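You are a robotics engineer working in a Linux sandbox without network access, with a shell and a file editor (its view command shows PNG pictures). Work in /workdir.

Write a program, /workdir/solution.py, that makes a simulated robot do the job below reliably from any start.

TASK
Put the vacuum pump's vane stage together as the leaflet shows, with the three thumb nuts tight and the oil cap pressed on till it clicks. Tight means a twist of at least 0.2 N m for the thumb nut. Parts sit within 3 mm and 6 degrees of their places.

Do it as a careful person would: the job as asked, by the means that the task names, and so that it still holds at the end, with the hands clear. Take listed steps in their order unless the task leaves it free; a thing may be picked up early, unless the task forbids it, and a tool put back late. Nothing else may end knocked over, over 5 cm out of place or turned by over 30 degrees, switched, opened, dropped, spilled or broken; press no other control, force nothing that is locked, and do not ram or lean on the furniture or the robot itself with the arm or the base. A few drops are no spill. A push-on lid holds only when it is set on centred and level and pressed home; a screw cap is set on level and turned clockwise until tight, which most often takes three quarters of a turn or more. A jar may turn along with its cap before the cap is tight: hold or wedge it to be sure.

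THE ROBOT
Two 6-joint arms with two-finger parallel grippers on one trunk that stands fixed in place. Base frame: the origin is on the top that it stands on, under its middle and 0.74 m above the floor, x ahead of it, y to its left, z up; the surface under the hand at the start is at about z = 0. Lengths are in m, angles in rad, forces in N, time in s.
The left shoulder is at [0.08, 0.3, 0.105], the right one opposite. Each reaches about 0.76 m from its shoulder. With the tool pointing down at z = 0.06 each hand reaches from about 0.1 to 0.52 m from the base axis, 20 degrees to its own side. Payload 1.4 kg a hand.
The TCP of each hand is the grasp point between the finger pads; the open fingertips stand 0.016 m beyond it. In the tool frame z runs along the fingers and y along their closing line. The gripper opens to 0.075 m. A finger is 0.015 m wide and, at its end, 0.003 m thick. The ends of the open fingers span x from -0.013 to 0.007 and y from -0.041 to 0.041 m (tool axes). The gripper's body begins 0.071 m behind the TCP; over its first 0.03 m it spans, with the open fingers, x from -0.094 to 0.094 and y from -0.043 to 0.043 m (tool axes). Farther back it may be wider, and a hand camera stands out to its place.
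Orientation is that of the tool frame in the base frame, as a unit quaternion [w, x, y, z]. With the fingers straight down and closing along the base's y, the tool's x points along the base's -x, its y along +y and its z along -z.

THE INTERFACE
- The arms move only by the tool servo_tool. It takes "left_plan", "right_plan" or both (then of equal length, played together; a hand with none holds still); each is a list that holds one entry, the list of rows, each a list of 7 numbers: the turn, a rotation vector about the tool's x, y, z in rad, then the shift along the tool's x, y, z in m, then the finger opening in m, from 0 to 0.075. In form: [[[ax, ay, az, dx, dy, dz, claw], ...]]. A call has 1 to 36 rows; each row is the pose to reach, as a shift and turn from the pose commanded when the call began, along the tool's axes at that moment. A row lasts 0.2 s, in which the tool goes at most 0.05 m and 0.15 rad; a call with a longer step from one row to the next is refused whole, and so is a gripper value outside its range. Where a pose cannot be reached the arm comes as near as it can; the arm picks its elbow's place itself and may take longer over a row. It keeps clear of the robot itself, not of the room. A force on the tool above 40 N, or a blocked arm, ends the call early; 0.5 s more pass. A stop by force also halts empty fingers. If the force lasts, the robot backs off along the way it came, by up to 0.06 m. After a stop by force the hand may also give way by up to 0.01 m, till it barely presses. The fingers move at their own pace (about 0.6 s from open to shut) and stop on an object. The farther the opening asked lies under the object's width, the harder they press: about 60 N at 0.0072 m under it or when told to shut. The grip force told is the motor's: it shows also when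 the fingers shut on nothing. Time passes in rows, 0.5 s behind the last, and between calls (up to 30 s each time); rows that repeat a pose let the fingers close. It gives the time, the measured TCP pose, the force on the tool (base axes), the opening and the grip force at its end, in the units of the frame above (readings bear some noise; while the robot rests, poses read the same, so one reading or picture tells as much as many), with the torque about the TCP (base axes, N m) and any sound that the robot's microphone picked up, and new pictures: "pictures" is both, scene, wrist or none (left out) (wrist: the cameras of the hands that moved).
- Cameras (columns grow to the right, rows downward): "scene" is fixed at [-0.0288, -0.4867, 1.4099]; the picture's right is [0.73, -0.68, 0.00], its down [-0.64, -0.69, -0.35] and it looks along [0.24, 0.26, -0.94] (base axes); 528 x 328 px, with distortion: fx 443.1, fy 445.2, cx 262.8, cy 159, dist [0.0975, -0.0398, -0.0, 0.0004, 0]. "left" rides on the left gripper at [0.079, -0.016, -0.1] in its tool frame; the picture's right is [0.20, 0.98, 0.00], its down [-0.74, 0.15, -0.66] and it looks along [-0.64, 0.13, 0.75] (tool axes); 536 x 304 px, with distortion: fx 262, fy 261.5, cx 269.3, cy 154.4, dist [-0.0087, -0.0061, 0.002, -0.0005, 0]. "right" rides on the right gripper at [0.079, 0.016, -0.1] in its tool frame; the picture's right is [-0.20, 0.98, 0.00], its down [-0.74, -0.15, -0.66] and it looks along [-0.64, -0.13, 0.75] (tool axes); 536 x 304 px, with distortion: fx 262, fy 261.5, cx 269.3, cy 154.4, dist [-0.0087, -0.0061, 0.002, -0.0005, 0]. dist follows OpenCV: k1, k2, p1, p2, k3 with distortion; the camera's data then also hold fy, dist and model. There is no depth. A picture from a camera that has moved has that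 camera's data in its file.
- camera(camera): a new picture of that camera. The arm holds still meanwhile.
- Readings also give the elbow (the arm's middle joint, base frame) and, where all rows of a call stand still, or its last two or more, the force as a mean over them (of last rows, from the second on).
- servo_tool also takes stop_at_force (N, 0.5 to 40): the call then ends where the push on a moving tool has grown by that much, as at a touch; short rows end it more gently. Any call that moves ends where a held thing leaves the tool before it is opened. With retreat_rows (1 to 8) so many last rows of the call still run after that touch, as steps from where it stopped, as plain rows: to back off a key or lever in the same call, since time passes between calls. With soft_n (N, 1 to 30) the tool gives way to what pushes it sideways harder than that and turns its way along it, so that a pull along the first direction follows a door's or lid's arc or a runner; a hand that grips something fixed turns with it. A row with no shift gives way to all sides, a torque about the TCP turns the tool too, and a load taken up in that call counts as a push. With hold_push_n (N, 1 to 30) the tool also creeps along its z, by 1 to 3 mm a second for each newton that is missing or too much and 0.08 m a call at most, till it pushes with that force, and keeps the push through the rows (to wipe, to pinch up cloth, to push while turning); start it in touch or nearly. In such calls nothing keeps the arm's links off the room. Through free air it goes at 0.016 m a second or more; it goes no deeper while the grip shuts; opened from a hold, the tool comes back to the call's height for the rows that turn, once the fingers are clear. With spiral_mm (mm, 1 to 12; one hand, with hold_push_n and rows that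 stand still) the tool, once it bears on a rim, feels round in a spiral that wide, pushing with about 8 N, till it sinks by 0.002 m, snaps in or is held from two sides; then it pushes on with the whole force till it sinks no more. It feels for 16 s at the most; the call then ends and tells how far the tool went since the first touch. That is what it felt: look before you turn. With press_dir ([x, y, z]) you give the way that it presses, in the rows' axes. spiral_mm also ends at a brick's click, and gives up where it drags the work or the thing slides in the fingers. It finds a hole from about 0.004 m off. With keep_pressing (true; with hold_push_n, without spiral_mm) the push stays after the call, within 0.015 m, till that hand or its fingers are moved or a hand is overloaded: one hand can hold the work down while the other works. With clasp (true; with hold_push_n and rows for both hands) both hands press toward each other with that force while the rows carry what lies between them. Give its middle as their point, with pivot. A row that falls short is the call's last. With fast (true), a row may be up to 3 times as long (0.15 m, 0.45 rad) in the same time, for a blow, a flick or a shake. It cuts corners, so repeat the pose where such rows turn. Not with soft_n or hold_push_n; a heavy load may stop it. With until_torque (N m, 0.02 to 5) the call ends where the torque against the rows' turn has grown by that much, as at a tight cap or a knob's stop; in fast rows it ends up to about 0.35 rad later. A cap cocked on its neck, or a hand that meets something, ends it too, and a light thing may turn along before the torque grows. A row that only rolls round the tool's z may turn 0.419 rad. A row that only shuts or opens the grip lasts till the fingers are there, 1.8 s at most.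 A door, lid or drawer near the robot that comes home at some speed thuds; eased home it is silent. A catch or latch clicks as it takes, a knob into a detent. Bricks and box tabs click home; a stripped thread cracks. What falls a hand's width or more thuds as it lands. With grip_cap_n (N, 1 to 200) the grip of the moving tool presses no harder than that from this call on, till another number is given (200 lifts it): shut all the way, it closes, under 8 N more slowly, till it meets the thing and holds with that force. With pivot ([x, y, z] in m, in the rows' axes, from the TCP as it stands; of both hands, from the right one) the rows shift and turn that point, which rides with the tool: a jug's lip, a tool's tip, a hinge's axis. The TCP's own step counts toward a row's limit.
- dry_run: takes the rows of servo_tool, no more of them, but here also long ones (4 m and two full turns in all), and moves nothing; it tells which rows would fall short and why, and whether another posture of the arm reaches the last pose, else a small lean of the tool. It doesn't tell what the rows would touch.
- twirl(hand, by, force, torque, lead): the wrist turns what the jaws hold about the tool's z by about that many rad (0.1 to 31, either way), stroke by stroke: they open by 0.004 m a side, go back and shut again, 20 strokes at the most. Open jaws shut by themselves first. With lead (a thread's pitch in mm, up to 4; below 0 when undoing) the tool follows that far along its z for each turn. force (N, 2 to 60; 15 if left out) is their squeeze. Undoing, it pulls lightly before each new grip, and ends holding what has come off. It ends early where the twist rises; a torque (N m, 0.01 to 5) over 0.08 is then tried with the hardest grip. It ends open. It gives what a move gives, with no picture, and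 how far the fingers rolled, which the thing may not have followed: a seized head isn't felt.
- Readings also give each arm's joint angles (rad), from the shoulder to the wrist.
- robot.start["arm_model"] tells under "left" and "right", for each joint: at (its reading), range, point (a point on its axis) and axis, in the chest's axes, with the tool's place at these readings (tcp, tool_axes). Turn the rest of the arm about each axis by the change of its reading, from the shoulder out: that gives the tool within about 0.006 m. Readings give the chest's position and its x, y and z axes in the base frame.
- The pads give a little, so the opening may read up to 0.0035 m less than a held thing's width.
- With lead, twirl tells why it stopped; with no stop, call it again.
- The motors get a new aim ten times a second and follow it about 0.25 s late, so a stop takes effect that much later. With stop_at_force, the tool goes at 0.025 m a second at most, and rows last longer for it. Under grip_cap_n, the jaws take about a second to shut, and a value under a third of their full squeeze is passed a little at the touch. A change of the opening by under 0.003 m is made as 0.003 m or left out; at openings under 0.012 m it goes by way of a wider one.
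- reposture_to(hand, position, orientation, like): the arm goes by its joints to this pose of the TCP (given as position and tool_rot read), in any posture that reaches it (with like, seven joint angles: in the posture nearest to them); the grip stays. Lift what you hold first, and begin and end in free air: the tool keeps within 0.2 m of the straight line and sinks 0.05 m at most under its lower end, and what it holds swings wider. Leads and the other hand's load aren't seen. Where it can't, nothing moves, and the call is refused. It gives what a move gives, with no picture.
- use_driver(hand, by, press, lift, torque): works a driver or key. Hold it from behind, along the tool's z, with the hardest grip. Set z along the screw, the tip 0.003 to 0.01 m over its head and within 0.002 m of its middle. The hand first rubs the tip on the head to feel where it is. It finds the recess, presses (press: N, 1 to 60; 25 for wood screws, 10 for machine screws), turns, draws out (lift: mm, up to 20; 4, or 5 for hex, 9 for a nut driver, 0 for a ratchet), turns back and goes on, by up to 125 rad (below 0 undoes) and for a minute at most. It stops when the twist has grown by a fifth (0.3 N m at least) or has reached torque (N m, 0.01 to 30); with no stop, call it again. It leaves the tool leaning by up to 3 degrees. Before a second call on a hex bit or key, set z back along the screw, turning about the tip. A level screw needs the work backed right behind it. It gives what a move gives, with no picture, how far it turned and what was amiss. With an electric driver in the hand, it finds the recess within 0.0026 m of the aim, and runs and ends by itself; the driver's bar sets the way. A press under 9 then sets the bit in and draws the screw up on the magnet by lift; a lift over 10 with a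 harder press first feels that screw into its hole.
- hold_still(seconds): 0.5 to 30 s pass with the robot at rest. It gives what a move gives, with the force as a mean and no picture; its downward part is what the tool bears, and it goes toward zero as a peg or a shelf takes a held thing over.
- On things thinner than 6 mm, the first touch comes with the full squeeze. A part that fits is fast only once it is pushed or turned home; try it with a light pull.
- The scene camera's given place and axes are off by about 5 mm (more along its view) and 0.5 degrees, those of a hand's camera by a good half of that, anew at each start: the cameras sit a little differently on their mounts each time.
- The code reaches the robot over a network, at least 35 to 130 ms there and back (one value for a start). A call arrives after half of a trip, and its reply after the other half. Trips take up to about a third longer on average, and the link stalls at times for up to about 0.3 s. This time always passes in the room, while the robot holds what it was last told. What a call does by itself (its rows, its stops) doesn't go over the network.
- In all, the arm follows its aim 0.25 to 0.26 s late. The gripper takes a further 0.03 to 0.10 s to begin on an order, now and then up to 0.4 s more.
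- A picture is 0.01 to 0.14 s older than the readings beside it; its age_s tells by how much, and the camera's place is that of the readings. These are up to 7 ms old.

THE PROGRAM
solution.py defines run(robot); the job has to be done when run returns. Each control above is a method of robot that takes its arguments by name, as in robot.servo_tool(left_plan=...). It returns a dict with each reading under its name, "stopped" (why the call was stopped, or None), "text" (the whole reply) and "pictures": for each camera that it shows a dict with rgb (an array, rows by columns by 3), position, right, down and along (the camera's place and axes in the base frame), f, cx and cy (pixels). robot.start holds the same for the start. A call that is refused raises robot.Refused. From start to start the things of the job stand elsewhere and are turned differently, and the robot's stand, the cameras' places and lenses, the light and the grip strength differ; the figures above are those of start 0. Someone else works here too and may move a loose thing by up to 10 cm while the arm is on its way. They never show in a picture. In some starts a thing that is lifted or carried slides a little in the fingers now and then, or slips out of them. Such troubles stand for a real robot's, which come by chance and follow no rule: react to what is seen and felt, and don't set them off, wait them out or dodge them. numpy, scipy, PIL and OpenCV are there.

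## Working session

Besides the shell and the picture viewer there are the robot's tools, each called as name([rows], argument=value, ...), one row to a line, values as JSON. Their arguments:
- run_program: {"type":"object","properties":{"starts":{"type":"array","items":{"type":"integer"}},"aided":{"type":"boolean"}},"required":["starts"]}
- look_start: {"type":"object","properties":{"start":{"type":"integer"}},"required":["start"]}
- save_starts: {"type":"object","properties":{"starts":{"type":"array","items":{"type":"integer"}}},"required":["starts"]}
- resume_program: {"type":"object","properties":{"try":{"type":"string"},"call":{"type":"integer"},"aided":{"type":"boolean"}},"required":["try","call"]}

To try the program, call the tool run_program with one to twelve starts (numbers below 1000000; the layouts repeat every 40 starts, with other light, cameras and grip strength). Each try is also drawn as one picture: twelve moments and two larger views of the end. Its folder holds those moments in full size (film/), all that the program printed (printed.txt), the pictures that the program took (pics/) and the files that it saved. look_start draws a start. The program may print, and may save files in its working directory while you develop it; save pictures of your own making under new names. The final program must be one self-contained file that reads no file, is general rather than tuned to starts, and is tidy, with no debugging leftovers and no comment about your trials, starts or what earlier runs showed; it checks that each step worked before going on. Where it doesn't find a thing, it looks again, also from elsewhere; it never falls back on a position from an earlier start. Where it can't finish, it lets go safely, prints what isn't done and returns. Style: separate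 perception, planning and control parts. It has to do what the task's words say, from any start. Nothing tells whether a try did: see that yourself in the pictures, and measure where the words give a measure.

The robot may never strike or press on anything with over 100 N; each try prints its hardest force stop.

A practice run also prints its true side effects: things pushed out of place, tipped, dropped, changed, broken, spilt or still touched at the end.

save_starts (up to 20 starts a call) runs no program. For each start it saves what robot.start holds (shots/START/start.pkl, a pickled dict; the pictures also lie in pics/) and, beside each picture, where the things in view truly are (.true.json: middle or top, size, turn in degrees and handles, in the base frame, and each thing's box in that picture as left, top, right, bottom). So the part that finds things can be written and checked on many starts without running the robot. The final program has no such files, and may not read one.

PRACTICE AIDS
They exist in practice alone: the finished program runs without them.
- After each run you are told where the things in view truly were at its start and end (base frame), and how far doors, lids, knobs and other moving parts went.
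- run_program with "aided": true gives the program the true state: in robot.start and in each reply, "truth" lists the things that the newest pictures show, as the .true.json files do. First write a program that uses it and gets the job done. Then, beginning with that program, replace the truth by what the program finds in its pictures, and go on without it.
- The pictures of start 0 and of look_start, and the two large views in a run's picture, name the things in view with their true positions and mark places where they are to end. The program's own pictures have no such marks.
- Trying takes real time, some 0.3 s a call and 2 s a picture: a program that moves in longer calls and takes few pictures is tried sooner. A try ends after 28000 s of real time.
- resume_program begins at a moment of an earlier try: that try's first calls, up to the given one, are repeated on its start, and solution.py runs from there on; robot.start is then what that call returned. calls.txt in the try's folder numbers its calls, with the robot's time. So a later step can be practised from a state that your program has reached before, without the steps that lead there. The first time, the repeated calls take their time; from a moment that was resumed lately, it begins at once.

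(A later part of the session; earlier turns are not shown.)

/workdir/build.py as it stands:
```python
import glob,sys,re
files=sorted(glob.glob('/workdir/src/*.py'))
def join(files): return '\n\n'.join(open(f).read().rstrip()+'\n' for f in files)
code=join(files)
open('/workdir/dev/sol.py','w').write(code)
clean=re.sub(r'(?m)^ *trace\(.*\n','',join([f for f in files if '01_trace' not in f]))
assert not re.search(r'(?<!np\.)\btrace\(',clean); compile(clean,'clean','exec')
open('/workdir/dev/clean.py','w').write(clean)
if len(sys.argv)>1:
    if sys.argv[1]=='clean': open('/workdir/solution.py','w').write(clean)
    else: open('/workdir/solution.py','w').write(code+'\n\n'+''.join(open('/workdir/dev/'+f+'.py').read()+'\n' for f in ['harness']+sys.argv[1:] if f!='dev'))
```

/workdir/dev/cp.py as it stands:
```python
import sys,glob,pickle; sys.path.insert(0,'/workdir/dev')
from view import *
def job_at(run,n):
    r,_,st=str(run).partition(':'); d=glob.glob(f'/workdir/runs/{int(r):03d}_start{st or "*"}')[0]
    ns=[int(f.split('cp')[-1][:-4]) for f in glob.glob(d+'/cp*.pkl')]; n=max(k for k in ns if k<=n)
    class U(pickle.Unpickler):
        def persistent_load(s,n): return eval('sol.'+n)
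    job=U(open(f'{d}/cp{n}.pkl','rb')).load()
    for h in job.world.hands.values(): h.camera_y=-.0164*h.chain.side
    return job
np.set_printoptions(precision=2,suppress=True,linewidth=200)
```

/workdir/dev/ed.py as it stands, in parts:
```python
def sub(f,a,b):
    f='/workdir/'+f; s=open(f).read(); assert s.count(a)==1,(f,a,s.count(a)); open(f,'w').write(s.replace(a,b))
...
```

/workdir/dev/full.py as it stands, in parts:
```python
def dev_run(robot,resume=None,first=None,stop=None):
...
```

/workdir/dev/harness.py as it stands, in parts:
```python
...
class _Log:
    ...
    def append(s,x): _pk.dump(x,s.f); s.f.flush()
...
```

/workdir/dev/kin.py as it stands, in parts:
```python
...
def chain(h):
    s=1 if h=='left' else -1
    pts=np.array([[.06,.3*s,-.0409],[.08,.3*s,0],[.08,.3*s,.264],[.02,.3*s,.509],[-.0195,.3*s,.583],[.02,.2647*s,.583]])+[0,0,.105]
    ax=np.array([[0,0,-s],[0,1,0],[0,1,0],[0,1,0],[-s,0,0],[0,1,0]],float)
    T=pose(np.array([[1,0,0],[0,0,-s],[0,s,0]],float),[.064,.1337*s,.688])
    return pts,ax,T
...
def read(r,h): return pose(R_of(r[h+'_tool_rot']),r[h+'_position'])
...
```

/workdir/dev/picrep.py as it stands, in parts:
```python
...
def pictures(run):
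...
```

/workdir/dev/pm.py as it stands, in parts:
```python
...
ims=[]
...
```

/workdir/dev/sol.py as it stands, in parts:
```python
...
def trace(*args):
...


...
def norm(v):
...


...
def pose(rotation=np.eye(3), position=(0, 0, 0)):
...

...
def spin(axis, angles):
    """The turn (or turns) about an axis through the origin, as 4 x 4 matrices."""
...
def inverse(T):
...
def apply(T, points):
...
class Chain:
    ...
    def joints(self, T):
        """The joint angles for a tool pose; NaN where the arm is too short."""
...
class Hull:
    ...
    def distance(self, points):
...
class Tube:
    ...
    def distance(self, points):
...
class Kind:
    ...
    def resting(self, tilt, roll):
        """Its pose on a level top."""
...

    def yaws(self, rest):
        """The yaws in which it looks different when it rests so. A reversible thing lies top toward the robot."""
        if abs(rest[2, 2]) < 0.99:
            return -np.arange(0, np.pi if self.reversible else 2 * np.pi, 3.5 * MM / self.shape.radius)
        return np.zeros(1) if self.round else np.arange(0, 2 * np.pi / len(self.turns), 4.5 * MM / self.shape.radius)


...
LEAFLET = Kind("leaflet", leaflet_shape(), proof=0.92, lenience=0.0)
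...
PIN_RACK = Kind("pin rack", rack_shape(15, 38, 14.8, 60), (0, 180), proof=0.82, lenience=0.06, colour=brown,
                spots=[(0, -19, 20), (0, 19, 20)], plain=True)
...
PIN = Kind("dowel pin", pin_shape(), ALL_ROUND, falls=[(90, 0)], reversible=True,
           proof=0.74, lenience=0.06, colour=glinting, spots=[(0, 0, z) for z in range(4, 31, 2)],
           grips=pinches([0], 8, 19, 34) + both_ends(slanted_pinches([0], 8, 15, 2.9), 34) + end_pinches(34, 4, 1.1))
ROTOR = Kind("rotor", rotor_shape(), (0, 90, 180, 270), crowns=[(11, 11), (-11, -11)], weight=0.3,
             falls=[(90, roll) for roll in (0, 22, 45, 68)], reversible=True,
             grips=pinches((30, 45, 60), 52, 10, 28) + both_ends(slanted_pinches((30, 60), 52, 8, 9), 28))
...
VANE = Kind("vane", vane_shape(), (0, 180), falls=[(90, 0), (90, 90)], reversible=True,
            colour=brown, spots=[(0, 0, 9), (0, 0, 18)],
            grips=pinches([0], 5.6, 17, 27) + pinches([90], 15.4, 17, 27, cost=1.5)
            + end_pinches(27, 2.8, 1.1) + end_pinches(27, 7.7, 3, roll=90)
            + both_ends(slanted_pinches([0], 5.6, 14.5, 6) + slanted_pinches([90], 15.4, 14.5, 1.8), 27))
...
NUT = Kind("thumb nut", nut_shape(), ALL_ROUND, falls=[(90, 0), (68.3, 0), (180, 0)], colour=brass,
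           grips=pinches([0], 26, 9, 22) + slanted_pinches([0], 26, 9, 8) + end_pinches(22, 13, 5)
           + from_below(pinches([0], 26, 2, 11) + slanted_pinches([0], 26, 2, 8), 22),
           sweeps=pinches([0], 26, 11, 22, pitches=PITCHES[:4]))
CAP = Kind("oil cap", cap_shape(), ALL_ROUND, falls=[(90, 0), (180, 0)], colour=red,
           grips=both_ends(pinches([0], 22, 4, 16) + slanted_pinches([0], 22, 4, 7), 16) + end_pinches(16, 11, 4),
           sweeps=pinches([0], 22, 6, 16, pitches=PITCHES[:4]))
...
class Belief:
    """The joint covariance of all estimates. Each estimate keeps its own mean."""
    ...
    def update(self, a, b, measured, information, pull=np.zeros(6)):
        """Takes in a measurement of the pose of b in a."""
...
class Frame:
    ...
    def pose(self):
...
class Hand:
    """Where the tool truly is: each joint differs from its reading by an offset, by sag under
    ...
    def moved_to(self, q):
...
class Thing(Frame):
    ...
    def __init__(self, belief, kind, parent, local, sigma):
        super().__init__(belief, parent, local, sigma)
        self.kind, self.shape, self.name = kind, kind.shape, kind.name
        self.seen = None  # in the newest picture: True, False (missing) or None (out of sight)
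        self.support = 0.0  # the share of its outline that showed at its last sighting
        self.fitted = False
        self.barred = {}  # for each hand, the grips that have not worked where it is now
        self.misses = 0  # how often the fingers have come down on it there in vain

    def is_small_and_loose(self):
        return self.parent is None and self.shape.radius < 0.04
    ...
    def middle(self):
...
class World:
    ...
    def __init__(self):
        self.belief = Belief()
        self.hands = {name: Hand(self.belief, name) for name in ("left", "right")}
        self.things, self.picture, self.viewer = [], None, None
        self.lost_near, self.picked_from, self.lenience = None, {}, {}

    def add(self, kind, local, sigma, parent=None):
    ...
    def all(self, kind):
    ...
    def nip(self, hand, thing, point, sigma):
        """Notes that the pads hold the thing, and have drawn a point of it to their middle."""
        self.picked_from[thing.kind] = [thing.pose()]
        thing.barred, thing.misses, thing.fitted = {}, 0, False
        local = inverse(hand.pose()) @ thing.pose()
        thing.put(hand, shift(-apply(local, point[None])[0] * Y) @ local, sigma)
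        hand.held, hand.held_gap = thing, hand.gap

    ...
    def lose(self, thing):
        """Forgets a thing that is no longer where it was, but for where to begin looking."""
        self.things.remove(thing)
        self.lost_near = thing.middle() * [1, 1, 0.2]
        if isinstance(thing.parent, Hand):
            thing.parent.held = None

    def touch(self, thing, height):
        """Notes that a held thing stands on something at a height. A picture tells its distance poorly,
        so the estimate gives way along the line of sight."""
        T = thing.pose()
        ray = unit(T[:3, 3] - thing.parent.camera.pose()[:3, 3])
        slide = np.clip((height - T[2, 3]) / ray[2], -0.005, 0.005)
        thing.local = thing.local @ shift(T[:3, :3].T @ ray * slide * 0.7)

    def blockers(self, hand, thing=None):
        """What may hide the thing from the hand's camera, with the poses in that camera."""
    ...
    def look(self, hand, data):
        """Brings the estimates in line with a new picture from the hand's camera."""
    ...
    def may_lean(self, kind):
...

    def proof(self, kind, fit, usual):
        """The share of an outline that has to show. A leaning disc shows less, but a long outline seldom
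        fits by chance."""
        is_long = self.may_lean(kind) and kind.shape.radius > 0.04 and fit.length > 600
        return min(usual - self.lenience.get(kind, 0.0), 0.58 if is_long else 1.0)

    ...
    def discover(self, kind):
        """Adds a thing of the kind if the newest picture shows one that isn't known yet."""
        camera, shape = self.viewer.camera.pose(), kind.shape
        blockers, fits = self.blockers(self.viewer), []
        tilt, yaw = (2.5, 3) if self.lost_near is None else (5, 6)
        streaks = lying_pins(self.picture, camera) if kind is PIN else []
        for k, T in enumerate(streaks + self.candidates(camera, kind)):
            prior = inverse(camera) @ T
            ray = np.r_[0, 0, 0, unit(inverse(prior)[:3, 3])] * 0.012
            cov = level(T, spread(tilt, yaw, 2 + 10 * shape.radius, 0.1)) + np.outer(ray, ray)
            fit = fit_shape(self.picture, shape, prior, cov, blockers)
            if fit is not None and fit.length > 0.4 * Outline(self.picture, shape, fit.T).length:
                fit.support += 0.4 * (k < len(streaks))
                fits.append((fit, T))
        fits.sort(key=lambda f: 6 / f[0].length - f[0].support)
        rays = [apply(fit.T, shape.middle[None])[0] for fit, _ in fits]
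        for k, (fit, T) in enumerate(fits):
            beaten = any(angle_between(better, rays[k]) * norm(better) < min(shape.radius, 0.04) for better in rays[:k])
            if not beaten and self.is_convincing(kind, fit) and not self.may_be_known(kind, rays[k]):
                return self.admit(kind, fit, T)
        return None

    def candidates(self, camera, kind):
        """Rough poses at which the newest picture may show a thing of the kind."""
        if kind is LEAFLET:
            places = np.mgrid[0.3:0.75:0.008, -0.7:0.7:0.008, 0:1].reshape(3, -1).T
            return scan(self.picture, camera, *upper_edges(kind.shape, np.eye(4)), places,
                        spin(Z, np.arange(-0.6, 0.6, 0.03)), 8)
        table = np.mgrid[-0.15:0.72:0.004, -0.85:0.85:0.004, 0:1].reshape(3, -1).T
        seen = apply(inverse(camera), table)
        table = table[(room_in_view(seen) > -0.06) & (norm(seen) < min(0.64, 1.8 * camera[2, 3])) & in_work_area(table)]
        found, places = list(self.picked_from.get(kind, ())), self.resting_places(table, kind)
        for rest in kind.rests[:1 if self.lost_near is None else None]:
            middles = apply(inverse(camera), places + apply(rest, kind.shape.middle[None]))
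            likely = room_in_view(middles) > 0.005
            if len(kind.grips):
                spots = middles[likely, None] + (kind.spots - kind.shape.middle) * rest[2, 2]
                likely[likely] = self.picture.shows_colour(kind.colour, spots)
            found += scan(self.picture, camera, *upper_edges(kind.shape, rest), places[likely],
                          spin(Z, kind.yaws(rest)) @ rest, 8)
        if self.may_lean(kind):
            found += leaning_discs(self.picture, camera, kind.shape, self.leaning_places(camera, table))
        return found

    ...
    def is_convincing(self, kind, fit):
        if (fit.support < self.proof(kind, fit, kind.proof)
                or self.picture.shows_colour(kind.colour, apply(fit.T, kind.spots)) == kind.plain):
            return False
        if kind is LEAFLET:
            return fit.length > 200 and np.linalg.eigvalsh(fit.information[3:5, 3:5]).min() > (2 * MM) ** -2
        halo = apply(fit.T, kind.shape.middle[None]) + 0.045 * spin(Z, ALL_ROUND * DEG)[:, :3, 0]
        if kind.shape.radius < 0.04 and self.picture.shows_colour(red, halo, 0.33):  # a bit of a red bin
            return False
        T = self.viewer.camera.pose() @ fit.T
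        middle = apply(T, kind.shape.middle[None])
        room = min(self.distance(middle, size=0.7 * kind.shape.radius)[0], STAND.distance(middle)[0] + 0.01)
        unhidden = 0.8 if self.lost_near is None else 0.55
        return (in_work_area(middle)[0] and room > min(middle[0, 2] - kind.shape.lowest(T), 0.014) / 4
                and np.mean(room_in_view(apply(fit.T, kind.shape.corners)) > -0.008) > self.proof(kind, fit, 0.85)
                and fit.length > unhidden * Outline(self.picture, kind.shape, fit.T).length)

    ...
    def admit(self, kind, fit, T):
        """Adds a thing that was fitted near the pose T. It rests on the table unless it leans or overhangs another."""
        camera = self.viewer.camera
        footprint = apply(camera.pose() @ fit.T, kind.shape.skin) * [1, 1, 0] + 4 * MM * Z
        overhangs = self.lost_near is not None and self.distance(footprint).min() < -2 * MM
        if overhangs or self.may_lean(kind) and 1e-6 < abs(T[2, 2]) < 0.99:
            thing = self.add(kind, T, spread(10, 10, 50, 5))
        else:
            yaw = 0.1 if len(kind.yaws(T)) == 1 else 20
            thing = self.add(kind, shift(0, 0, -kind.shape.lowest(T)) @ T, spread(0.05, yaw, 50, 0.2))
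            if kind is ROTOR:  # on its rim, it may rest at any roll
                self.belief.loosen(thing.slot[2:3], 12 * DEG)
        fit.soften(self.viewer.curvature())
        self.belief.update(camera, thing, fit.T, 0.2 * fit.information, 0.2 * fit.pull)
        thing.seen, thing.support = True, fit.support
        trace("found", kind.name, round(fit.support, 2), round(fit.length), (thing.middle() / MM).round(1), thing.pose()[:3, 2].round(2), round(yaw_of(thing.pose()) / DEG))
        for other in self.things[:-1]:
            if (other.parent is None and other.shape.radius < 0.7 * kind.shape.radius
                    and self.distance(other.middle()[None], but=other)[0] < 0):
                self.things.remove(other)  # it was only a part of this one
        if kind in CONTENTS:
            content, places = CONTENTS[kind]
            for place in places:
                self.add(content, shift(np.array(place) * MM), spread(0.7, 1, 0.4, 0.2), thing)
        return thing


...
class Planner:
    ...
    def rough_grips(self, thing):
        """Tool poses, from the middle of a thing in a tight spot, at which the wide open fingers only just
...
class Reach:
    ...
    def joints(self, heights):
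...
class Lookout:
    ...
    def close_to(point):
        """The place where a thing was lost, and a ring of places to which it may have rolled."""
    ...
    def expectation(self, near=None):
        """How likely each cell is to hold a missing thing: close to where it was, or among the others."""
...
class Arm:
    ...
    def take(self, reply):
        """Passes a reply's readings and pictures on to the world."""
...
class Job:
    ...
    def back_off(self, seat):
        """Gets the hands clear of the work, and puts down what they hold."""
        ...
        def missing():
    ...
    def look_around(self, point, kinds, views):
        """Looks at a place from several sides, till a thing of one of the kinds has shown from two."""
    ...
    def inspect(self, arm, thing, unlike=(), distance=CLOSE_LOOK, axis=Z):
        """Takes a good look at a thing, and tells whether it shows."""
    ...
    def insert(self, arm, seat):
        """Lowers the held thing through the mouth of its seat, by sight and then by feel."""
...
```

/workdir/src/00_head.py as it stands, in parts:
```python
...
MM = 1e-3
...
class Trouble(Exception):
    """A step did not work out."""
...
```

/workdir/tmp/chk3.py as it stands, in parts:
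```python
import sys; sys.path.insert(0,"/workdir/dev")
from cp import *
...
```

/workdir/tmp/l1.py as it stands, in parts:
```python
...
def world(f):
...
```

View /workdir/tmp/a.png

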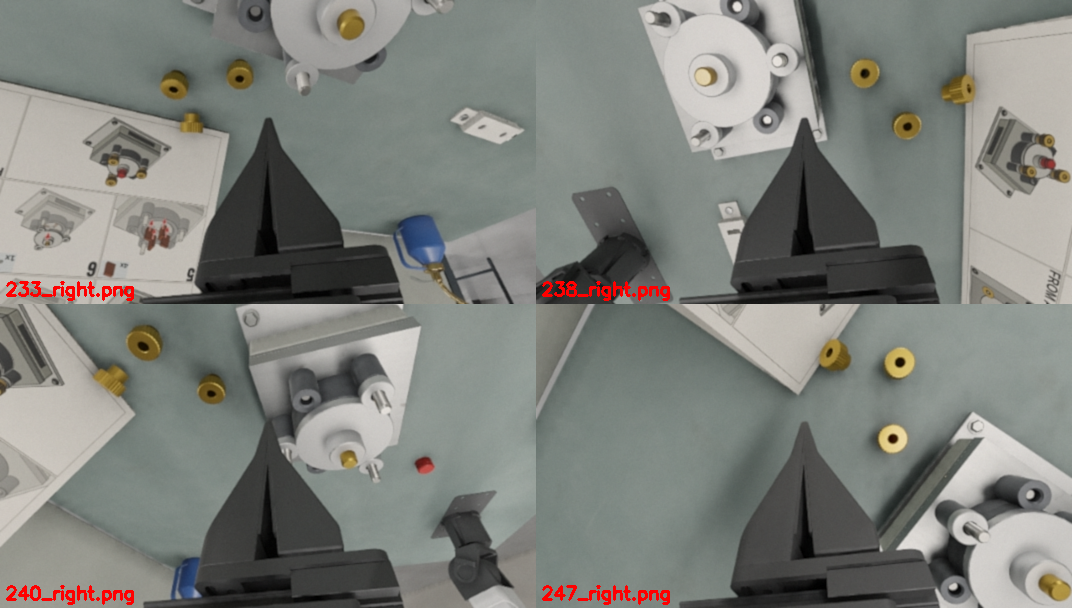

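```bash
cd /workdir && python build.py >/dev/null && cat > dev/leanrep.py <<'E'
from picrep import *
def nut798(verbose=True,ns=(228,230,232,233,238,240,242,244,247,249,250,251,253,255)):
    job=job_at('77:798',188); w=job.world
    nominal={h:Hand(Belief(),h).camera.local.copy() for h in w.hands}
    N=[0]
    def tr(what,*a):
        if what=='found': print(N[0],what,*a)
    sol.trace=tr
    nuts=w.all(NUT); print([(t.middle()*1e3).round() for t in nuts], (w.all(LEAFLET)[0].pose()[:3,3]*1e3).round())
    t=min(nuts,key=lambda t:t.middle()[1]); w.lose(t); w.lost_near=np.array([.45,-.13,.01])
    orig=w.is_convincing
    def conv(kind,fit):
        r=orig(kind,fit); T=w.viewer.camera.pose()@fit.T; m=apply(T,kind.shape.middle[None])
        if verbose and m[0,0]>.47 and abs(m[0,1]+.14)<.06: print('   ',N[0],r,round(fit.support,2),round(fit.length),(m[0]*1e3).round(),T[:3,2].round(2),'room',round(w.distance(m,size=.7*kind.shape.radius)[0]*1e3,1))
        return r
    w.is_convincing=conv
    for n,h,j in pictures('73:798'):
        if n not in ns: continue
        N[0]=n; hand=w.hands[h]
        cam=pose(Rotation.from_matrix(np.c_[j['right'],j['down'],j['along']]).as_matrix(),j['position'])
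        hand.moved_to(hand.chain.joints(cam@inverse(nominal[h]))); hand.gap=0.0
        w.look(hand,j); print(n,[(t.name[:5],t.seen) for t in w.things if t.seen is not None])
        yield n,w
if __name__=='__main__':
    for n,w in nut798():
        t=w.discover(NUT)
        if t: w.things.remove(t)
E
cd dev && python leanrep.py; grep -n "thumb nut\|leaflet" ../runs/073_start798/*.txt | head -3
```

```text
[array([ 407., -118.,   11.]), array([ 350., -232.,   11.]), array([ 442., -174.,   11.])] [ 603. -312.    0.]
228 [('pump ', True), ('thumb', False), ('end c', True), ('stato', True)]
228 found thumb nut 0.81 254 [ 352.5 -227.5   11. ] [-0. -0.  1.] 0
230 [('pump ', True), ('thumb', False), ('stato', True)]
232 [('pump ', True), ('thumb', False), ('end c', True), ('stato', True)]
233 [('pump ', True), ('end c', True), ('stato', True)]
    233 False 0.59 128 [ 497. -149.   11.] [0.98 0.17 0.08] room 12.4
238 [('pump ', True), ('end c', True), ('stato', True)]
    238 False 0.55 152 [ 495. -151.    6.] [ 1.    0.04 -0.01] room 11.4
240 [('pump ', True), ('thumb', True), ('end c', True), ('stato', True)]
    240 False 0.53 202 [ 498. -149.    1.] [0.14 0.03 0.99] room 6.1
242 [('pump ', True), ('end c', True), ('stato', True)]
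244 [('pump ', True), ('thumb', True), ('end c', True), ('stato', True)]
247 [('pump ', True), ('thumb', True), ('end c', True), ('stato', True)]
    247 False 0.54 174 [ 491. -146.   25.] [0.13 0.12 0.98] room 26.0
249 [('pump ', True), ('pin r', True), ('end c', True), ('stato', True)]
250 [('pump ', True), ('pin r', True), ('end c', True), ('stato', True)]
251 [('pump ', True), ('end c', True), ('vane ', True)]
253 [('pump ', True), ('end c', True), ('stato', True)]
255 [('pump ', True), ('end c', True), ('vane ', True), ('stato', True)]
    255 False 0.62 162 [ 493. -149.   14.] [0.88 0.47 0.13] room 17.6
../runs/073_start798/printed.txt:1:thumb nut: it slipped out of the fingers
../runs/073_start798/printed.txt:2:thumb nut: it slipped out of the fingers
../runs/073_start798/printed.txt:3:found no thumb nut
```

```bash
cd /workdir && cat src/00_head.py && grep -n "lose(" src/*.py && cat dev/ed.py && cat > tmp/e1.py <<'E'
import sys; sys.path.insert(0,'/workdir/dev')
from ed import *
sub(K,'''    def yaws(self, rest):
        """The yaws in which it looks different when it rests so. A reversible thing lies top toward the robot."""
        if abs(rest[2, 2]) < 0.99:
            return -np.arange(0, np.pi if self.reversible else 2 * np.pi, 3.5 * MM / self.shape.radius)
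''','''    def is_at_rest(self, T):
        """Whether it can have the pose T with nothing to lean on."""
        return any(norm((rest @ self.turns)[:, 2, :3] - T[2, :3]).min() < 0.15 for rest in self.rests)

    def leanings(self):
        """Its poses on a level top when it leans on something."""
        tilts, rolls = np.arange(1, 5 if self.reversible else 8), np.arange(1 if self.round else 8)
        poses = [self.resting(tilt * np.pi / 8, roll * np.pi / 8) for tilt in tilts for roll in rolls]
        return [T for T in poses if not self.is_at_rest(T)]

    def yaws(self, rest):
        """The yaws in which it looks different when it rests so. A reversible thing lies top toward the robot."""
        if abs(rest[2, 2]) < 0.99:
            is_level = self.reversible and abs(rest[2, 2]) < 0.1
            return -np.arange(0, np.pi if is_level else 2 * np.pi, 3.5 * MM / self.shape.radius)
''')
sub(W,'''        self.lost_near, self.picked_from, self.lenience = None, {}, {}
''','''        self.lost_near, self.picked_from, self.lenience, self.false_leads = None, {}, {}, []
        self.puzzles = collections.Counter()  # how often a kind was not where it was sought, since one was picked up
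''')
sub(W,'''        self.picked_from[thing.kind] = [thing.pose()]
        thing.barred, thing.misses, thing.fitted = {}, 0, False
''','''        self.picked_from[thing.kind], self.puzzles[thing.kind] = [thing.pose()], 0
        thing.barred, thing.misses, thing.doubts, thing.fitted = {}, 0, 0, False
''')
sub(W,'''        self.misses = 0  # how often the fingers have come down on it there in vain
''','''        self.misses = 0  # how often the fingers have come down on it there in vain
        self.doubts = 0  # how often even the last resort has not got hold of it
''')
sub(W,'''        self.lost_near = thing.middle() * [1, 1, 0.2]
        if isinstance(thing.parent, Hand):
            thing.parent.held = None
''','''        self.lost_near = thing.middle() * [1, 1, 0.2]
        self.puzzles[thing.kind] += 1
        if isinstance(thing.parent, Hand):
            thing.parent.held = None

    def doubt(self, thing):
        """Notes that a thing could not be got hold of. If that goes on, it may have been something else."""
        thing.doubts += 1
        if thing.doubts == 3:
            trace("false lead", thing.name)
            self.lose(thing)
            self.false_leads.append(thing.middle())
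''')
sub(W,'''    def proof(self, kind, fit, usual):''','''    def may_be_propped(self, kind):
        """Small things seldom lean, and are only thought to once they have not turned up any other way."""
        return kind in (PIN, VANE, NUT, CAP) and self.puzzles[kind] > 1

    def proof(self, kind, fit, usual):''')
sub(W,'''                fit.support += 0.4 * (k < len(streaks))
''','''                fit.support += 0.4 * (k < len(streaks)) - 0.05 * (self.may_be_propped(kind) and not kind.is_at_rest(T))
''')
sub(W,'''        for rest in kind.rests[:1 if self.lost_near is None else None]:
            middles = apply(inverse(camera), places + apply(rest, kind.shape.middle[None]))
''','''        ways = [(rest, places) for rest in kind.rests[:1 if self.lost_near is None else None]]
        if self.may_be_propped(kind):
            beside = places[self.distance(places + 3 * MM * Z, size=0.025) < kind.shape.radius + 0.008]
            ways += [(leaning, beside) for leaning in kind.leanings()]
        for rest, places in ways:
            middles = apply(inverse(camera), places + apply(rest, kind.shape.middle[None]))
''')
sub(W,'''                          spin(Z, kind.yaws(rest)) @ rest, 8)
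''','''                          spin(Z, kind.yaws(rest)) @ rest, 8 if kind.is_at_rest(rest) else 2)
''')
sub(W,'''        middle = apply(T, kind.shape.middle[None])
        room = min(''','''        middle = apply(T, kind.shape.middle[None])
        if any(norm(middle[0] - lead) < 0.025 for lead in self.false_leads):
            return False
        room = min(''')
sub(W,'''        overhangs = self.lost_near is not None and self.distance(footprint).min() < -2 * MM
        if overhangs or self.may_lean(kind) and 1e-6 < abs(T[2, 2]) < 0.99:
''','''        room = 1.0 if self.lost_near is None else self.distance(footprint).min()
        is_propped = self.may_be_propped(kind) and (room < 5 * MM or not kind.is_at_rest(T))
        if room < -2 * MM or is_propped or self.may_lean(kind) and 1e-6 < abs(T[2, 2]) < 0.99:
''')
E
grep -n "^import" src/00_head.py
```

```text
"""Assembles the vane stage of a vacuum pump with two soft arms and their hand cameras.

The file has six parts: geometry and kinematics, the shapes of the things, perception,
planning, control, and the job itself. Lengths are in m unless a name says mm.
"""
import contextlib
import itertools

import cv2
import numpy as np
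from scipy.spatial import ConvexHull
from scipy.spatial.distance import cdist
from scipy.spatial.transform import Rotation

MM = 1e-3
DEG = np.pi / 180
X, Y, Z = np.eye(3)


class Trouble(Exception):
    """A step did not work out."""


class Slip(Trouble):
    """A thing has left the fingers."""


class Impasse(Exception):
    """The job cannot be finished."""
src/35_world.py:86:    def lose(self, thing):
src/60_control.py:72:            self.world.lose(self.hand.held)
src/70_job.py:265:            self.world.lose(thing)
src/70_job.py:461:                self.world.lose(thing)
def sub(f,a,b):
    f='/workdir/'+f; s=open(f).read(); assert s.count(a)==1,(f,a,s.count(a)); open(f,'w').write(s.replace(a,b))
def span(f,a,b,new):
    f='/workdir/'+f; s=open(f).read(); i=s.index(a); j=s.index(b,i) if b else len(s); open(f,'w').write(s[:i]+new+s[j:])
G,S,K,P,W,L,C,J=['src/'+n+'.py' for n in ('10_geometry','20_shapes','25_kinds','30_perception','35_world','50_planning','60_control','70_job')]
6:import contextlib
7:import itertools
9:import cv2
10:import numpy as np
```

```bash
cd /workdir && python - <<'E'
s=open('tmp/e1.py').read()
a=s.index('''    def doubt(self, thing):'''); b=s.index("''')",a)
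s=s[:a]+'''    def dismiss(self, thing):
        """Forgets a find that may have been something else, and passes over its place for a while."""
        self.things.remove(thing)
        self.false_leads.append(thing.middle())
        self.puzzles[thing.kind] += 1
'''+s[b:]
s=s.replace("thing.doubts,","thing.nips,").replace("self.doubts = 0  # how often even the last resort has not got hold of it","self.nips = 0  # how often they have then tried to nip it any way at all")
s+='''
sub('src/00_head.py','import contextlib\\n','import collections\\nimport contextlib\\n')
sub(J,"""        for k, point in enumerate(() if lost_near is None else self.lookout.close_to(lost_near)):
            if missing():
                self.look_around(point, missing(), 1 if k else 4)
        for view in range(48):
""","""        if lost_near is not None:
            for k, point in enumerate(self.lookout.close_to(lost_near)):
                if missing():
                    self.look_around(point, missing(), 1 if k else 4)
            self.world.puzzles.update(missing())
        for view in range(48):
""")
sub(J,"""            likely = self.lookout.expectation(lost_near)
""","""            if view == 16:
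                self.world.false_leads.clear()
            likely = self.lookout.expectation(lost_near)
""")
sub(J,"""                if self.inspect(arm, thing, eyes[-1:]) is None:
""","""                thing.seen = thing.kind is not PIN  # any glint may pass for a pin in one picture
                if self.inspect(arm, thing, eyes[-1:]) is None:
""")
sub(J,"""        for hand, grip in self.planner.rough_grips(thing) if thing.is_small_and_loose() else ():
""","""        thing.nips += 1
        if thing.nips > 3 and thing.is_small_and_loose():
            trace("false lead", thing.name)
            self.world.dismiss(thing)
            raise Trouble("what was taken for it cannot be picked up")
        for hand, grip in self.planner.rough_grips(thing) if thing.is_small_and_loose() else ():
""")
'''
open('tmp/e1.py','w').write(s)
E
python tmp/e1.py && python build.py >/dev/null && cat >> dev/cp.py <<'E'
_job_at=job_at
def job_at(run,n):
    import collections
    job=_job_at(run,n); w=job.world
    if not hasattr(w,'puzzles'):
        w.puzzles=collections.Counter(); w.false_leads=[]
        for t in w.things: t.nips=0
    return job
E
cd dev && python - <<'E'
import sys; sys.path.insert(0,'/workdir/dev')
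from leanrep import *
import time
print([(k.name,len(k.leanings()),round(k.shape.radius,4)) for k in (PIN,VANE,NUT,CAP,ROTOR,PIN_RACK)])
for n,w in nut798(False,range(228,300)):
    w.puzzles[NUT]=2
    t0=time.time(); t=w.discover(NUT); 
    if t and t.middle()[0]>.47: w.things.remove(t)
    print('    t',round(time.time()-t0,1))
E
```

```text
[('dowel pin', 3, np.float64(0.0166)), ('vane', 30, np.float64(0.0158)), ('thumb nut', 5, np.float64(0.017)), ('oil cap', 6, np.float64(0.0136)), ('rotor', 24, np.float64(0.0295)), ('pin rack', 56, np.float64(0.0616))]
[array([ 407., -118.,   11.]), array([ 350., -232.,   11.]), array([ 442., -174.,   11.])] [ 603. -312.    0.]
228 [('pump ', True), ('thumb', False), ('end c', True), ('stato', True)]
228 found thumb nut 0.81 254 [ 352.5 -227.5   11. ] [-0. -0.  1.] 0
    t 0.7
230 [('pump ', True), ('thumb', False), ('stato', True), ('thumb', True)]
    t 0.5
232 [('pump ', True), ('thumb', False), ('end c', True), ('stato', True), ('thumb', False)]
    t 0.4
233 [('pump ', True), ('end c', True), ('stato', True)]
233 found thumb nut 0.79 130 [ 492.8 -150.    11.2] [0.67 0.22 0.71] 112
    t 1.0
238 [('pump ', True), ('end c', True), ('stato', True)]
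238 found thumb nut 0.76 164 [ 493.1 -150.4   10.8] [0.62 0.21 0.76] 103
    t 1.1
240 [('pump ', True), ('thumb', True), ('end c', True), ('stato', True)]
    t 0.8
242 [('pump ', True), ('end c', True), ('stato', True)]
    t 0.8
244 [('pump ', True), ('thumb', True), ('end c', True), ('stato', True)]
    t 0.6
247 [('pump ', True), ('thumb', True), ('end c', True), ('stato', True)]
247 found thumb nut 0.75 184 [ 493.2 -150.1   11.6] [0.61 0.21 0.77] 112
    t 1.0
249 [('pump ', True), ('pin r', True), ('end c', True), ('stato', True)]
    t 1.0
250 [('pump ', True), ('pin r', True), ('end c', True), ('stato', True)]
    t 1.1
251 [('pump ', True), ('end c', True), ('vane ', True)]
    t 0.2
253 [('pump ', True), ('end c', True), ('stato', True)]
    t 0.6
255 [('pump ', True), ('end c', True), ('vane ', True), ('stato', True)]
    t 1.1
257 [('pump ', True), ('vane ', True), ('stato', True)]
    t 0.8
260 [('pump ', True), ('thumb', True), ('thumb', True), ('thumb', False)]
260 found thumb nut 0.83 104 [ 492.1 -149.2   13.2] [0.61 0.16 0.78] 102
    t 1.1
262 [('pump ', True), ('thumb', True), ('leafl', True), ('thumb', True), ('thumb', False)]
    t 1.2
264 [('pump ', True), ('thumb', True), ('oil c', True), ('thumb', True), ('thumb', False)]
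    t 0.9
266 [('pump ', True), ('thumb', True), ('thumb', True), ('vane ', True), ('thumb', False)]
    t 1.1
269 [('pump ', True), ('oil c', True), ('leafl', True)]
269 found thumb nut 0.73 100 [ 491.1 -150.8   13.3] [0.61 0.16 0.77] 102
    t 1.0
271 [('pump ', True), ('thumb', True), ('leafl', True), ('thumb', True), ('vane ', True), ('thumb', False)]
    t 1.0
273 [('pump ', True), ('pin r', True), ('thumb', True), ('oil c', True)]
    t 1.0
277 [('pin r', True)]
    t 0.4
280 [('pump ', True), ('thumb', True), ('oil c', True)]
    t 0.9
284 [('vane ', True), ('thumb', False)]
    t 0.3
286 [('vane ', True)]
    t 0.2
290 [('pin r', True)]
    t 0.4
293 [('pump ', True), ('thumb', True), ('oil c', True), ('leafl', True), ('thumb', True), ('thumb', False)]
    t 1.2
295 []
    t 0.3
299 [('pump ', True), ('thumb', True), ('leafl', True), ('thumb', True), ('vane ', True), ('thumb', False)]
    t 1.1
```

```bash
cd /workdir && sed -n 226,238p runs/073_start798/calls.txt; ls runs/077_start786/*.pkl; sed -n 48,54p runs/077_start786/calls.txt; cat > dev/res.py <<'E'
def _first(job):
    import collections
    w=job.world
    if not hasattr(w,'puzzles'):
        w.puzzles=collections.Counter(); w.false_leads=[]
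        for t in w.things: t.nips=0
    t=_PICK(w.all(_K)); job.world.picked_from[_K]=[t.pose()]; job.world.lose(t); job.world.lost_near=np.array(_NEAR); NCALL[0]=_N; open('n0','w').write(str(_N))
    for a in job.arms.values():
        a.command=None; a.take(a.robot.start); a.opening=a.hand.gap
    job.back_off(None)
_K,_N,_NEAR,_CP,_PICK,_STOP=PIN,52,(.37,.28,.01),'/workdir/runs/077_start786/cp43.pkl',lambda ts:[t for t in ts if not t.fitted][0],2
def run(robot): dev_run(robot,_CP,_first,stop=lambda job,seat: len(job.log)>=_STOP)
E
cat dev/full.py | head -80; python build.py full res
```

```text
226 502.3 s servo_tool
227 504.3 s reposture_to
228 507.4 s servo_tool
229 509.3 s reposture_to
230 512.6 s servo_tool
231 514.8 s reposture_to
232 519.2 s servo_tool
233 521.0 s reposture_to
234 525.0 s servo_tool
235 525.9 s reposture_to
236 530.2 s servo_tool
237 531.8 s reposture_to
238 534.8 s servo_tool
runs/077_start786/calls.pkl
runs/077_start786/cp22.pkl
runs/077_start786/cp43.pkl
runs/077_start786/events.pkl
48 141.7 s servo_tool
49 143.2 s servo_tool
50 145.1 s servo_tool
51 145.9 s reposture_to
52 147.8 s servo_tool
53 149.8 s servo_tool
54 152.5 s servo_tool
def dev_run(robot,resume=None,first=None,stop=None):
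    robot=Logged(robot)
    job=restore(resume,robot) if resume else Job(robot); W[0]=job.world
    try:
        if not resume: job.log=[]; job.persist('table',job.survey); checkpoint(job)
        if first: first(job)
        for k,seat in enumerate(job.seats()):
            if k<len(job.log): seat.__dict__.update(job.log[k].__dict__); continue
            if stop and stop(job,seat): break
            job.complete(seat); job.log.append(seat); say('DONE',seat.kind.name);  checkpoint(job)
    except Exception: say(_tb.format_exc()); print(_tb.format_exc()[-150:])
    try:
        job.finish(); job.report()
        if 'truth' in robot.start: robot.camera(camera='scene')
    except Exception: say(_tb.format_exc()); print(_tb.format_exc()[-150:])
run=dev_run
```

resume_program(try="077_start786", call=52, aided=true)

```text
start 786: the program ran to its end; ended at 343 s after 87 calls; force stops 0; side effects: none; picture: runs/079_start786/film.png
truly, at the start (base frame, m): dowel pin middle [0.38, 0.332, 0.021], turned -90.0 degrees; dowel pin middle [0.38, 0.288, 0.021], turned -90.0 degrees; slotted rotor middle [0.555, 0.199, 0.014], turned 107.0 degrees; stator ring middle [0.261, 0.197, 0.014], turned -37.0 degrees; vane middle [0.23, -0.183, 0.018], turned 0.0 degrees; vane middle [0.23, -0.221, 0.018], turned 0.0 degrees; vane middle [0.23, -0.259, 0.018], turned 0.0 degrees; vane middle [0.23, -0.297, 0.018], turned 0.0 degrees; end cover middle [0.342, -0.334, 0.016], turned -76.0 degrees; thumb nut middle [0.442, 0.062, 0.011], turned -1.0 degrees; thumb nut middle [0.082, -0.085, 0.011], turned 64.0 degrees; thumb nut middle [0.363, -0.178, 0.011], turned -37.0 degrees; oil cap middle [0.369, 0.181, 0.008], turned -103.0 degrees; leaflet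 middle [0.56, -0.227, 0.133], turned -92.0 degrees; oil can middle [0.66, 0.5, 0.093], turned -75.0 degrees; parts bin middle [0.62, -0.58, 0.063], turned -92.0 degrees
truly, at the end (base frame, m): dowel pin middle [0.323, 0.041, 0.057], turned 46.0 degrees; dowel pin middle [0.323, -0.041, 0.057], turned -177.0 degrees; slotted rotor middle [0.555, 0.199, 0.014], turned 107.0 degrees; stator ring middle [0.261, 0.197, 0.014], turned -37.0 degrees; vane middle [0.23, -0.183, 0.018], turned 0.0 degrees; vane middle [0.23, -0.221, 0.018], turned 0.0 degrees; vane middle [0.23, -0.259, 0.018], turned 0.0 degrees; vane middle [0.23, -0.297, 0.018], turned 0.0 degrees; end cover middle [0.342, -0.334, 0.016], turned -76.0 degrees; thumb nut middle [0.442, 0.062, 0.011], turned -1.0 degrees; thumb nut middle [0.082, -0.085, 0.011], turned 64.0 degrees; thumb nut middle [0.363, -0.178, 0.011], turned -37.0 degrees; oil cap middle [0.369, 0.181, 0.008], turned -103.0 degrees; leaflet middle [0.56, -0.227, 0.133], turned -92.0 degrees
dowel pin: no grip on it is left to try
Not done: 1 x rotor, 1 x stator ring, 4 x vane, 1 x end cover, 3 x thumb nut, 1 x oil cap.
```

```bash
cd /workdir && dev/tr 79 | grep -v "dry\|at grip\|servo_tool" | cut -c1-150 | head -50; python dev/pm.py 79:786 53 80
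```

```text
[56] found dowel pin 0.96 68 [ 45.8 276.9   3.9] [-0.98  0.22  0.  ] -103
[56] phantom
[70] found dowel pin 0.9 76 [354.1 285.5   3.9] [-0.98 -0.2  -0.  ] -79
[75] grip dowel pin left yaw 3 pitch 45 -45 8 aside 0.0 open 21 room 6 0.03
[78] TROUBLE no grip on it is left to try
[83] grip dowel pin left yaw 3 pitch 20 -70 8 aside 0.0 open 18 room 4 0.03
[88] grip dowel pin left yaw 3 pitch 35 -55 8 aside 0.0 open 24 room 7 0.03
[93] gap 6.5 8.0
[94] in hand [ 0.23  0.34 -0.15  2.08 -0.01  0.17]
[95] presented [ 0.   0.5 -0.9] [-2.3 -4.2  6.5]
[97] at 4 [-0.  -0.3  0.3] [1.  0.8 3.6]
[98] at 4 [0.  0.3 0.3] [-1.  -0.4  2.8]
[99] at 4 [0.  0.  0.4] [-0.2  0.   3.3]
[100] at -2 [-0.  -0.   0.1] [ 0.2 -0.7 -0.4]
[105] grip dowel pin right yaw -3 pitch 45 -45 8 aside 0.0 open 24 room 13 0.03
[111] gap 6.5 8.0
[112] in hand [ 0.4   0.36 -0.49 -0.26 -0.05  0.14]
[113] presented [-1.3 -0.6  0. ] [ 1.1 -1.8 22.6]
[115] at 16 [-0.9 -0.3  0. ] [ 1.3 -0.2 16.4]
[116] at 16 [-0.5 -0.4  0. ] [ 0.6  0.4 16.6]
[117] at 5 [ 0.6  0.  -0. ] [ 0.2  0.8 11. ]
[119] spiral [ 0.6  0.2 -0. ] [-0.1  0.4 10.5]
[121] at 16 [ 0.4 -0.2 -0. ] [ 0.6 -0.2 15.3]
[122] at 5 [ 0.5 -0.3 -0. ] [ 0.2  0.2 11. ]
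[124] spiral [ 0.3 -0.  -0. ] [-0.2 -0.2  7.9]
[125] at 0 [ 0.6 -0.1 -0. ] [-0.3  0.3  7.6]
[127] pressed [ 0.4  0.2 -0. ] [-0.3 -0.1  1.4]
[129] left True [ 0.1 -0.2  0. ] [-0.2 -0.2  1.4]
[136] tamped 2.1366539437614183
[137] DONE dowel pin
[137] CHECKPOINT
[139]   camera right rows 0 t None gap None F None M None  {'taken': ''}
```

View /workdir/tmp/a.png

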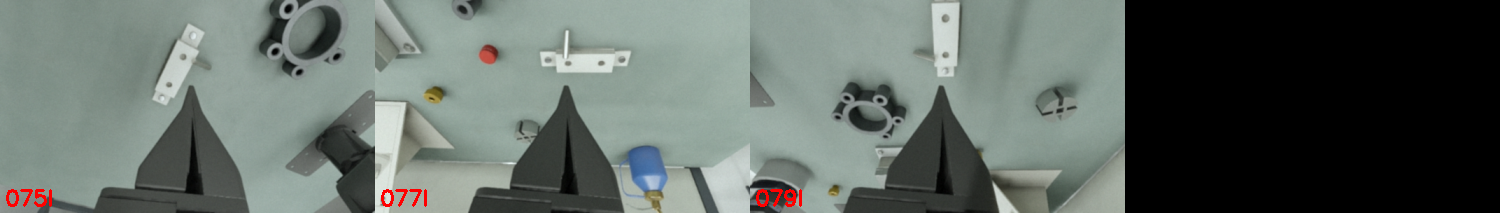

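```bash
cd /workdir && sed -i "s|^_K,_N,_NEAR.*|_K,_N,_NEAR,_CP,_PICK,_STOP=NUT,234,(.43,-.15,.02),'/workdir/runs/077_start798/cp188.pkl',lambda ts:min(ts,key=lambda t:t.middle()[1]),12|" dev/res.py && python build.py full res
```

```text
(no output)
```

resume_program(try="073_start798", call=234, aided=true)

```text
start 798: the program ran to its end; ended at 1710 s after 439 calls; force stops 0; side effects: none; picture: runs/080_start798/film.png
truly, at the start (base frame, m): dowel pin middle [0.38, 0.232, 0.021], turned -90.0 degrees; dowel pin middle [0.38, 0.188, 0.021], turned -90.0 degrees; slotted rotor middle [0.155, 0.148, 0.014], turned -131.0 degrees; stator ring middle [0.421, 0.051, 0.014], turned 0.0 degrees; vane middle [0.23, -0.283, 0.018], turned 0.0 degrees; vane middle [0.23, -0.321, 0.018], turned 0.0 degrees; vane middle [0.23, -0.359, 0.018], turned 0.0 degrees; vane middle [0.23, -0.397, 0.018], turned 0.0 degrees; end cover middle [0.368, -0.35, 0.016], turned -84.0 degrees; thumb nut middle [0.351, -0.238, 0.011], turned -43.0 degrees; thumb nut middle [0.444, -0.183, 0.011], turned 130.0 degrees; thumb nut middle [0.411, -0.126, 0.011], turned -135.0 degrees; oil cap middle [0.174, 0.076, 0.008], turned -86.0 degrees; leaflet middle [0.601, -0.323, 0.133], turned -91.0 degrees; oil can middle [0.66, 0.4, 0.093], turned -75.0 degrees
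truly, at the end (base frame, m): dowel pin middle [0.324, -0.141, 0.057], turned -106.0 degrees; dowel pin middle [0.323, -0.059, 0.057], turned -137.0 degrees; stator ring middle [0.309, -0.1, 0.066], turned -90.0 degrees; end cover middle [0.31, -0.099, 0.095], turned -90.0 degrees; thumb nut middle [0.277, -0.141, 0.099], turned 64.0 degrees; thumb nut middle [0.277, -0.059, 0.099], turned 64.0 degrees; thumb nut middle [0.347, -0.1, 0.099], turned -101.0 degrees; oil cap middle [0.174, 0.076, 0.008], turned -86.0 degrees; leaflet middle [0.603, -0.323, 0.133], turned -91.0 degrees
thumb nut: the fingers missed it
thumb nut: it is not where it seemed to be
thumb nut: it slipped out of the fingers
thumb nut: it slipped out of the fingers
Not done: 1 x oil cap.
```

```bash
cd /workdir && dev/tr 80 | grep -E "found|TROUBLE|grip |fish|MOVED|DONE|phantom|false" | grep -v "at grip" | cut -c1-150 | head -50
```

```text
[270] found thumb nut 0.82 108 [ 490.9 -150.7   13. ] [0.62 0.17 0.76] 102
[272] found thumb nut 0.7 162 [ 492.5 -148.5   11.5] [0.64 0.22 0.74] 112
[276] grip thumb nut right yaw -75 pitch 10 10 26 aside 0.0 open 42 room 8 0.03
[395] DONE thumb nut
[396] grip thumb nut right yaw 120 pitch 10 10 26 aside 0.0 open 42 room 18 0.03
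[501] DONE thumb nut
[504] fish out thumb nut right [ 491. -149.   13.] [ -2.   -20.96   0.85  -8.68 -18.37  25.08]
[509] TROUBLE the fingers missed it
[512] MOVED thumb nut
[512] TROUBLE it is not where it seemed to be
[515] found thumb nut 0.75 172 [ 490.1 -163.    12. ] [ 0.47 -0.8   0.37] 30
[516] phantom
[518] found thumb nut 0.83 192 [ 490.8 -164.2   12. ] [ 0.46 -0.81  0.37] 30
[523] fish out thumb nut right [ 491. -164.   12.] [ -6.68 -25.9    3.38  -6.51 -15.39  27.03]
[530] TROUBLE it slipped out of the fingers
[551] found thumb nut 0.8 184 [ 396.7 -264.7   12. ] [ 0.28 -0.88  0.37] 18
[554] grip thumb nut right yaw -75 pitch -18 50 26 aside 0.0 open 42 room 46 0.03
[560] TROUBLE it slipped out of the fingers
[564] found thumb nut 0.91 152 [ 333.  -169.5   21.3] [0.   0.06 1.  ] 1
[568] grip thumb nut right yaw -75 pitch -11 -10 26 aside 0.0 open 36 room 3 0.06
[671] DONE thumb nut
```

```bash
cd /workdir && mkdir -p src_bak18 && cp src/*.py src_bak18/ && cat dev/drop2.py && python build.py full drop2
```

```text
DROPS={'dowel pin':(2,),'vane':(2,),'end cover':(1,),'thumb nut':(1,3),'oil cap':(1,)}
ROWS=(0,18)
_rng=np.random.default_rng(int(_time.time()*1e3)%2**31); _count={}; _due=[None]; _armed=[False]
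_all=[('dowel pin',1),('dowel pin',2),('rotor',1),('stator ring',1),('vane',1),('vane',2),('vane',3),('vane',4),('end cover',1),('thumb nut',1),('thumb nut',2),('thumb nut',3),('oil cap',1)]
DROPS={}
for _k in _rng.choice(len(_all),5,replace=False): DROPS.setdefault(_all[_k][0],[]).append(_all[_k][1])
_grasp,_send,_complete=World.grasp,Arm.send,Job.complete
def complete(self,seat):
    n=seat.kind.name; _count[n]=_count.get(n,0)+1; _armed[0]=_count[n] in DROPS.get(n,()); _complete(self,seat)
def grasp(self,hand,thing,k):
    _grasp(self,hand,thing,k)
    _due[0]=[int(_rng.integers(*ROWS)),1] if _armed[0] else None; _armed[0]=False
def send(self,aims,look=False,openings=None,**o):
    if _due[0] and self.hand.held is not None and openings is None:
        if _due[0][1]: _due[0][1]-=1
        else:
            n=min(_due[0][0],len(aims)-3); _due[0]=None; name=self.hand.held.name
            a=np.r_[aims[:n+2],[aims[min(n+1,len(aims)-1)]]*5]; op=np.zeros(len(a)); op[n:n+3]=self.hand.gap+0.01
            say('FORCED DROP',name,n,self.hand.chain.tool(aims[n])[:3,3]*1e3)
            try: return _send(self,a,look,op,**o)
            finally:
                r=self.robot.camera(camera='scene'); say('TRUTH',[(t['centre'],t['tilt'],t['yaw']) for t in r.get('truth',[]) if t['name'].endswith(name) and (t['tilt'] or name[0] not in 'dv')])
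    return _send(self,aims,look,openings,**o)
World.grasp,Arm.send,Job.complete=grasp,send,complete
```

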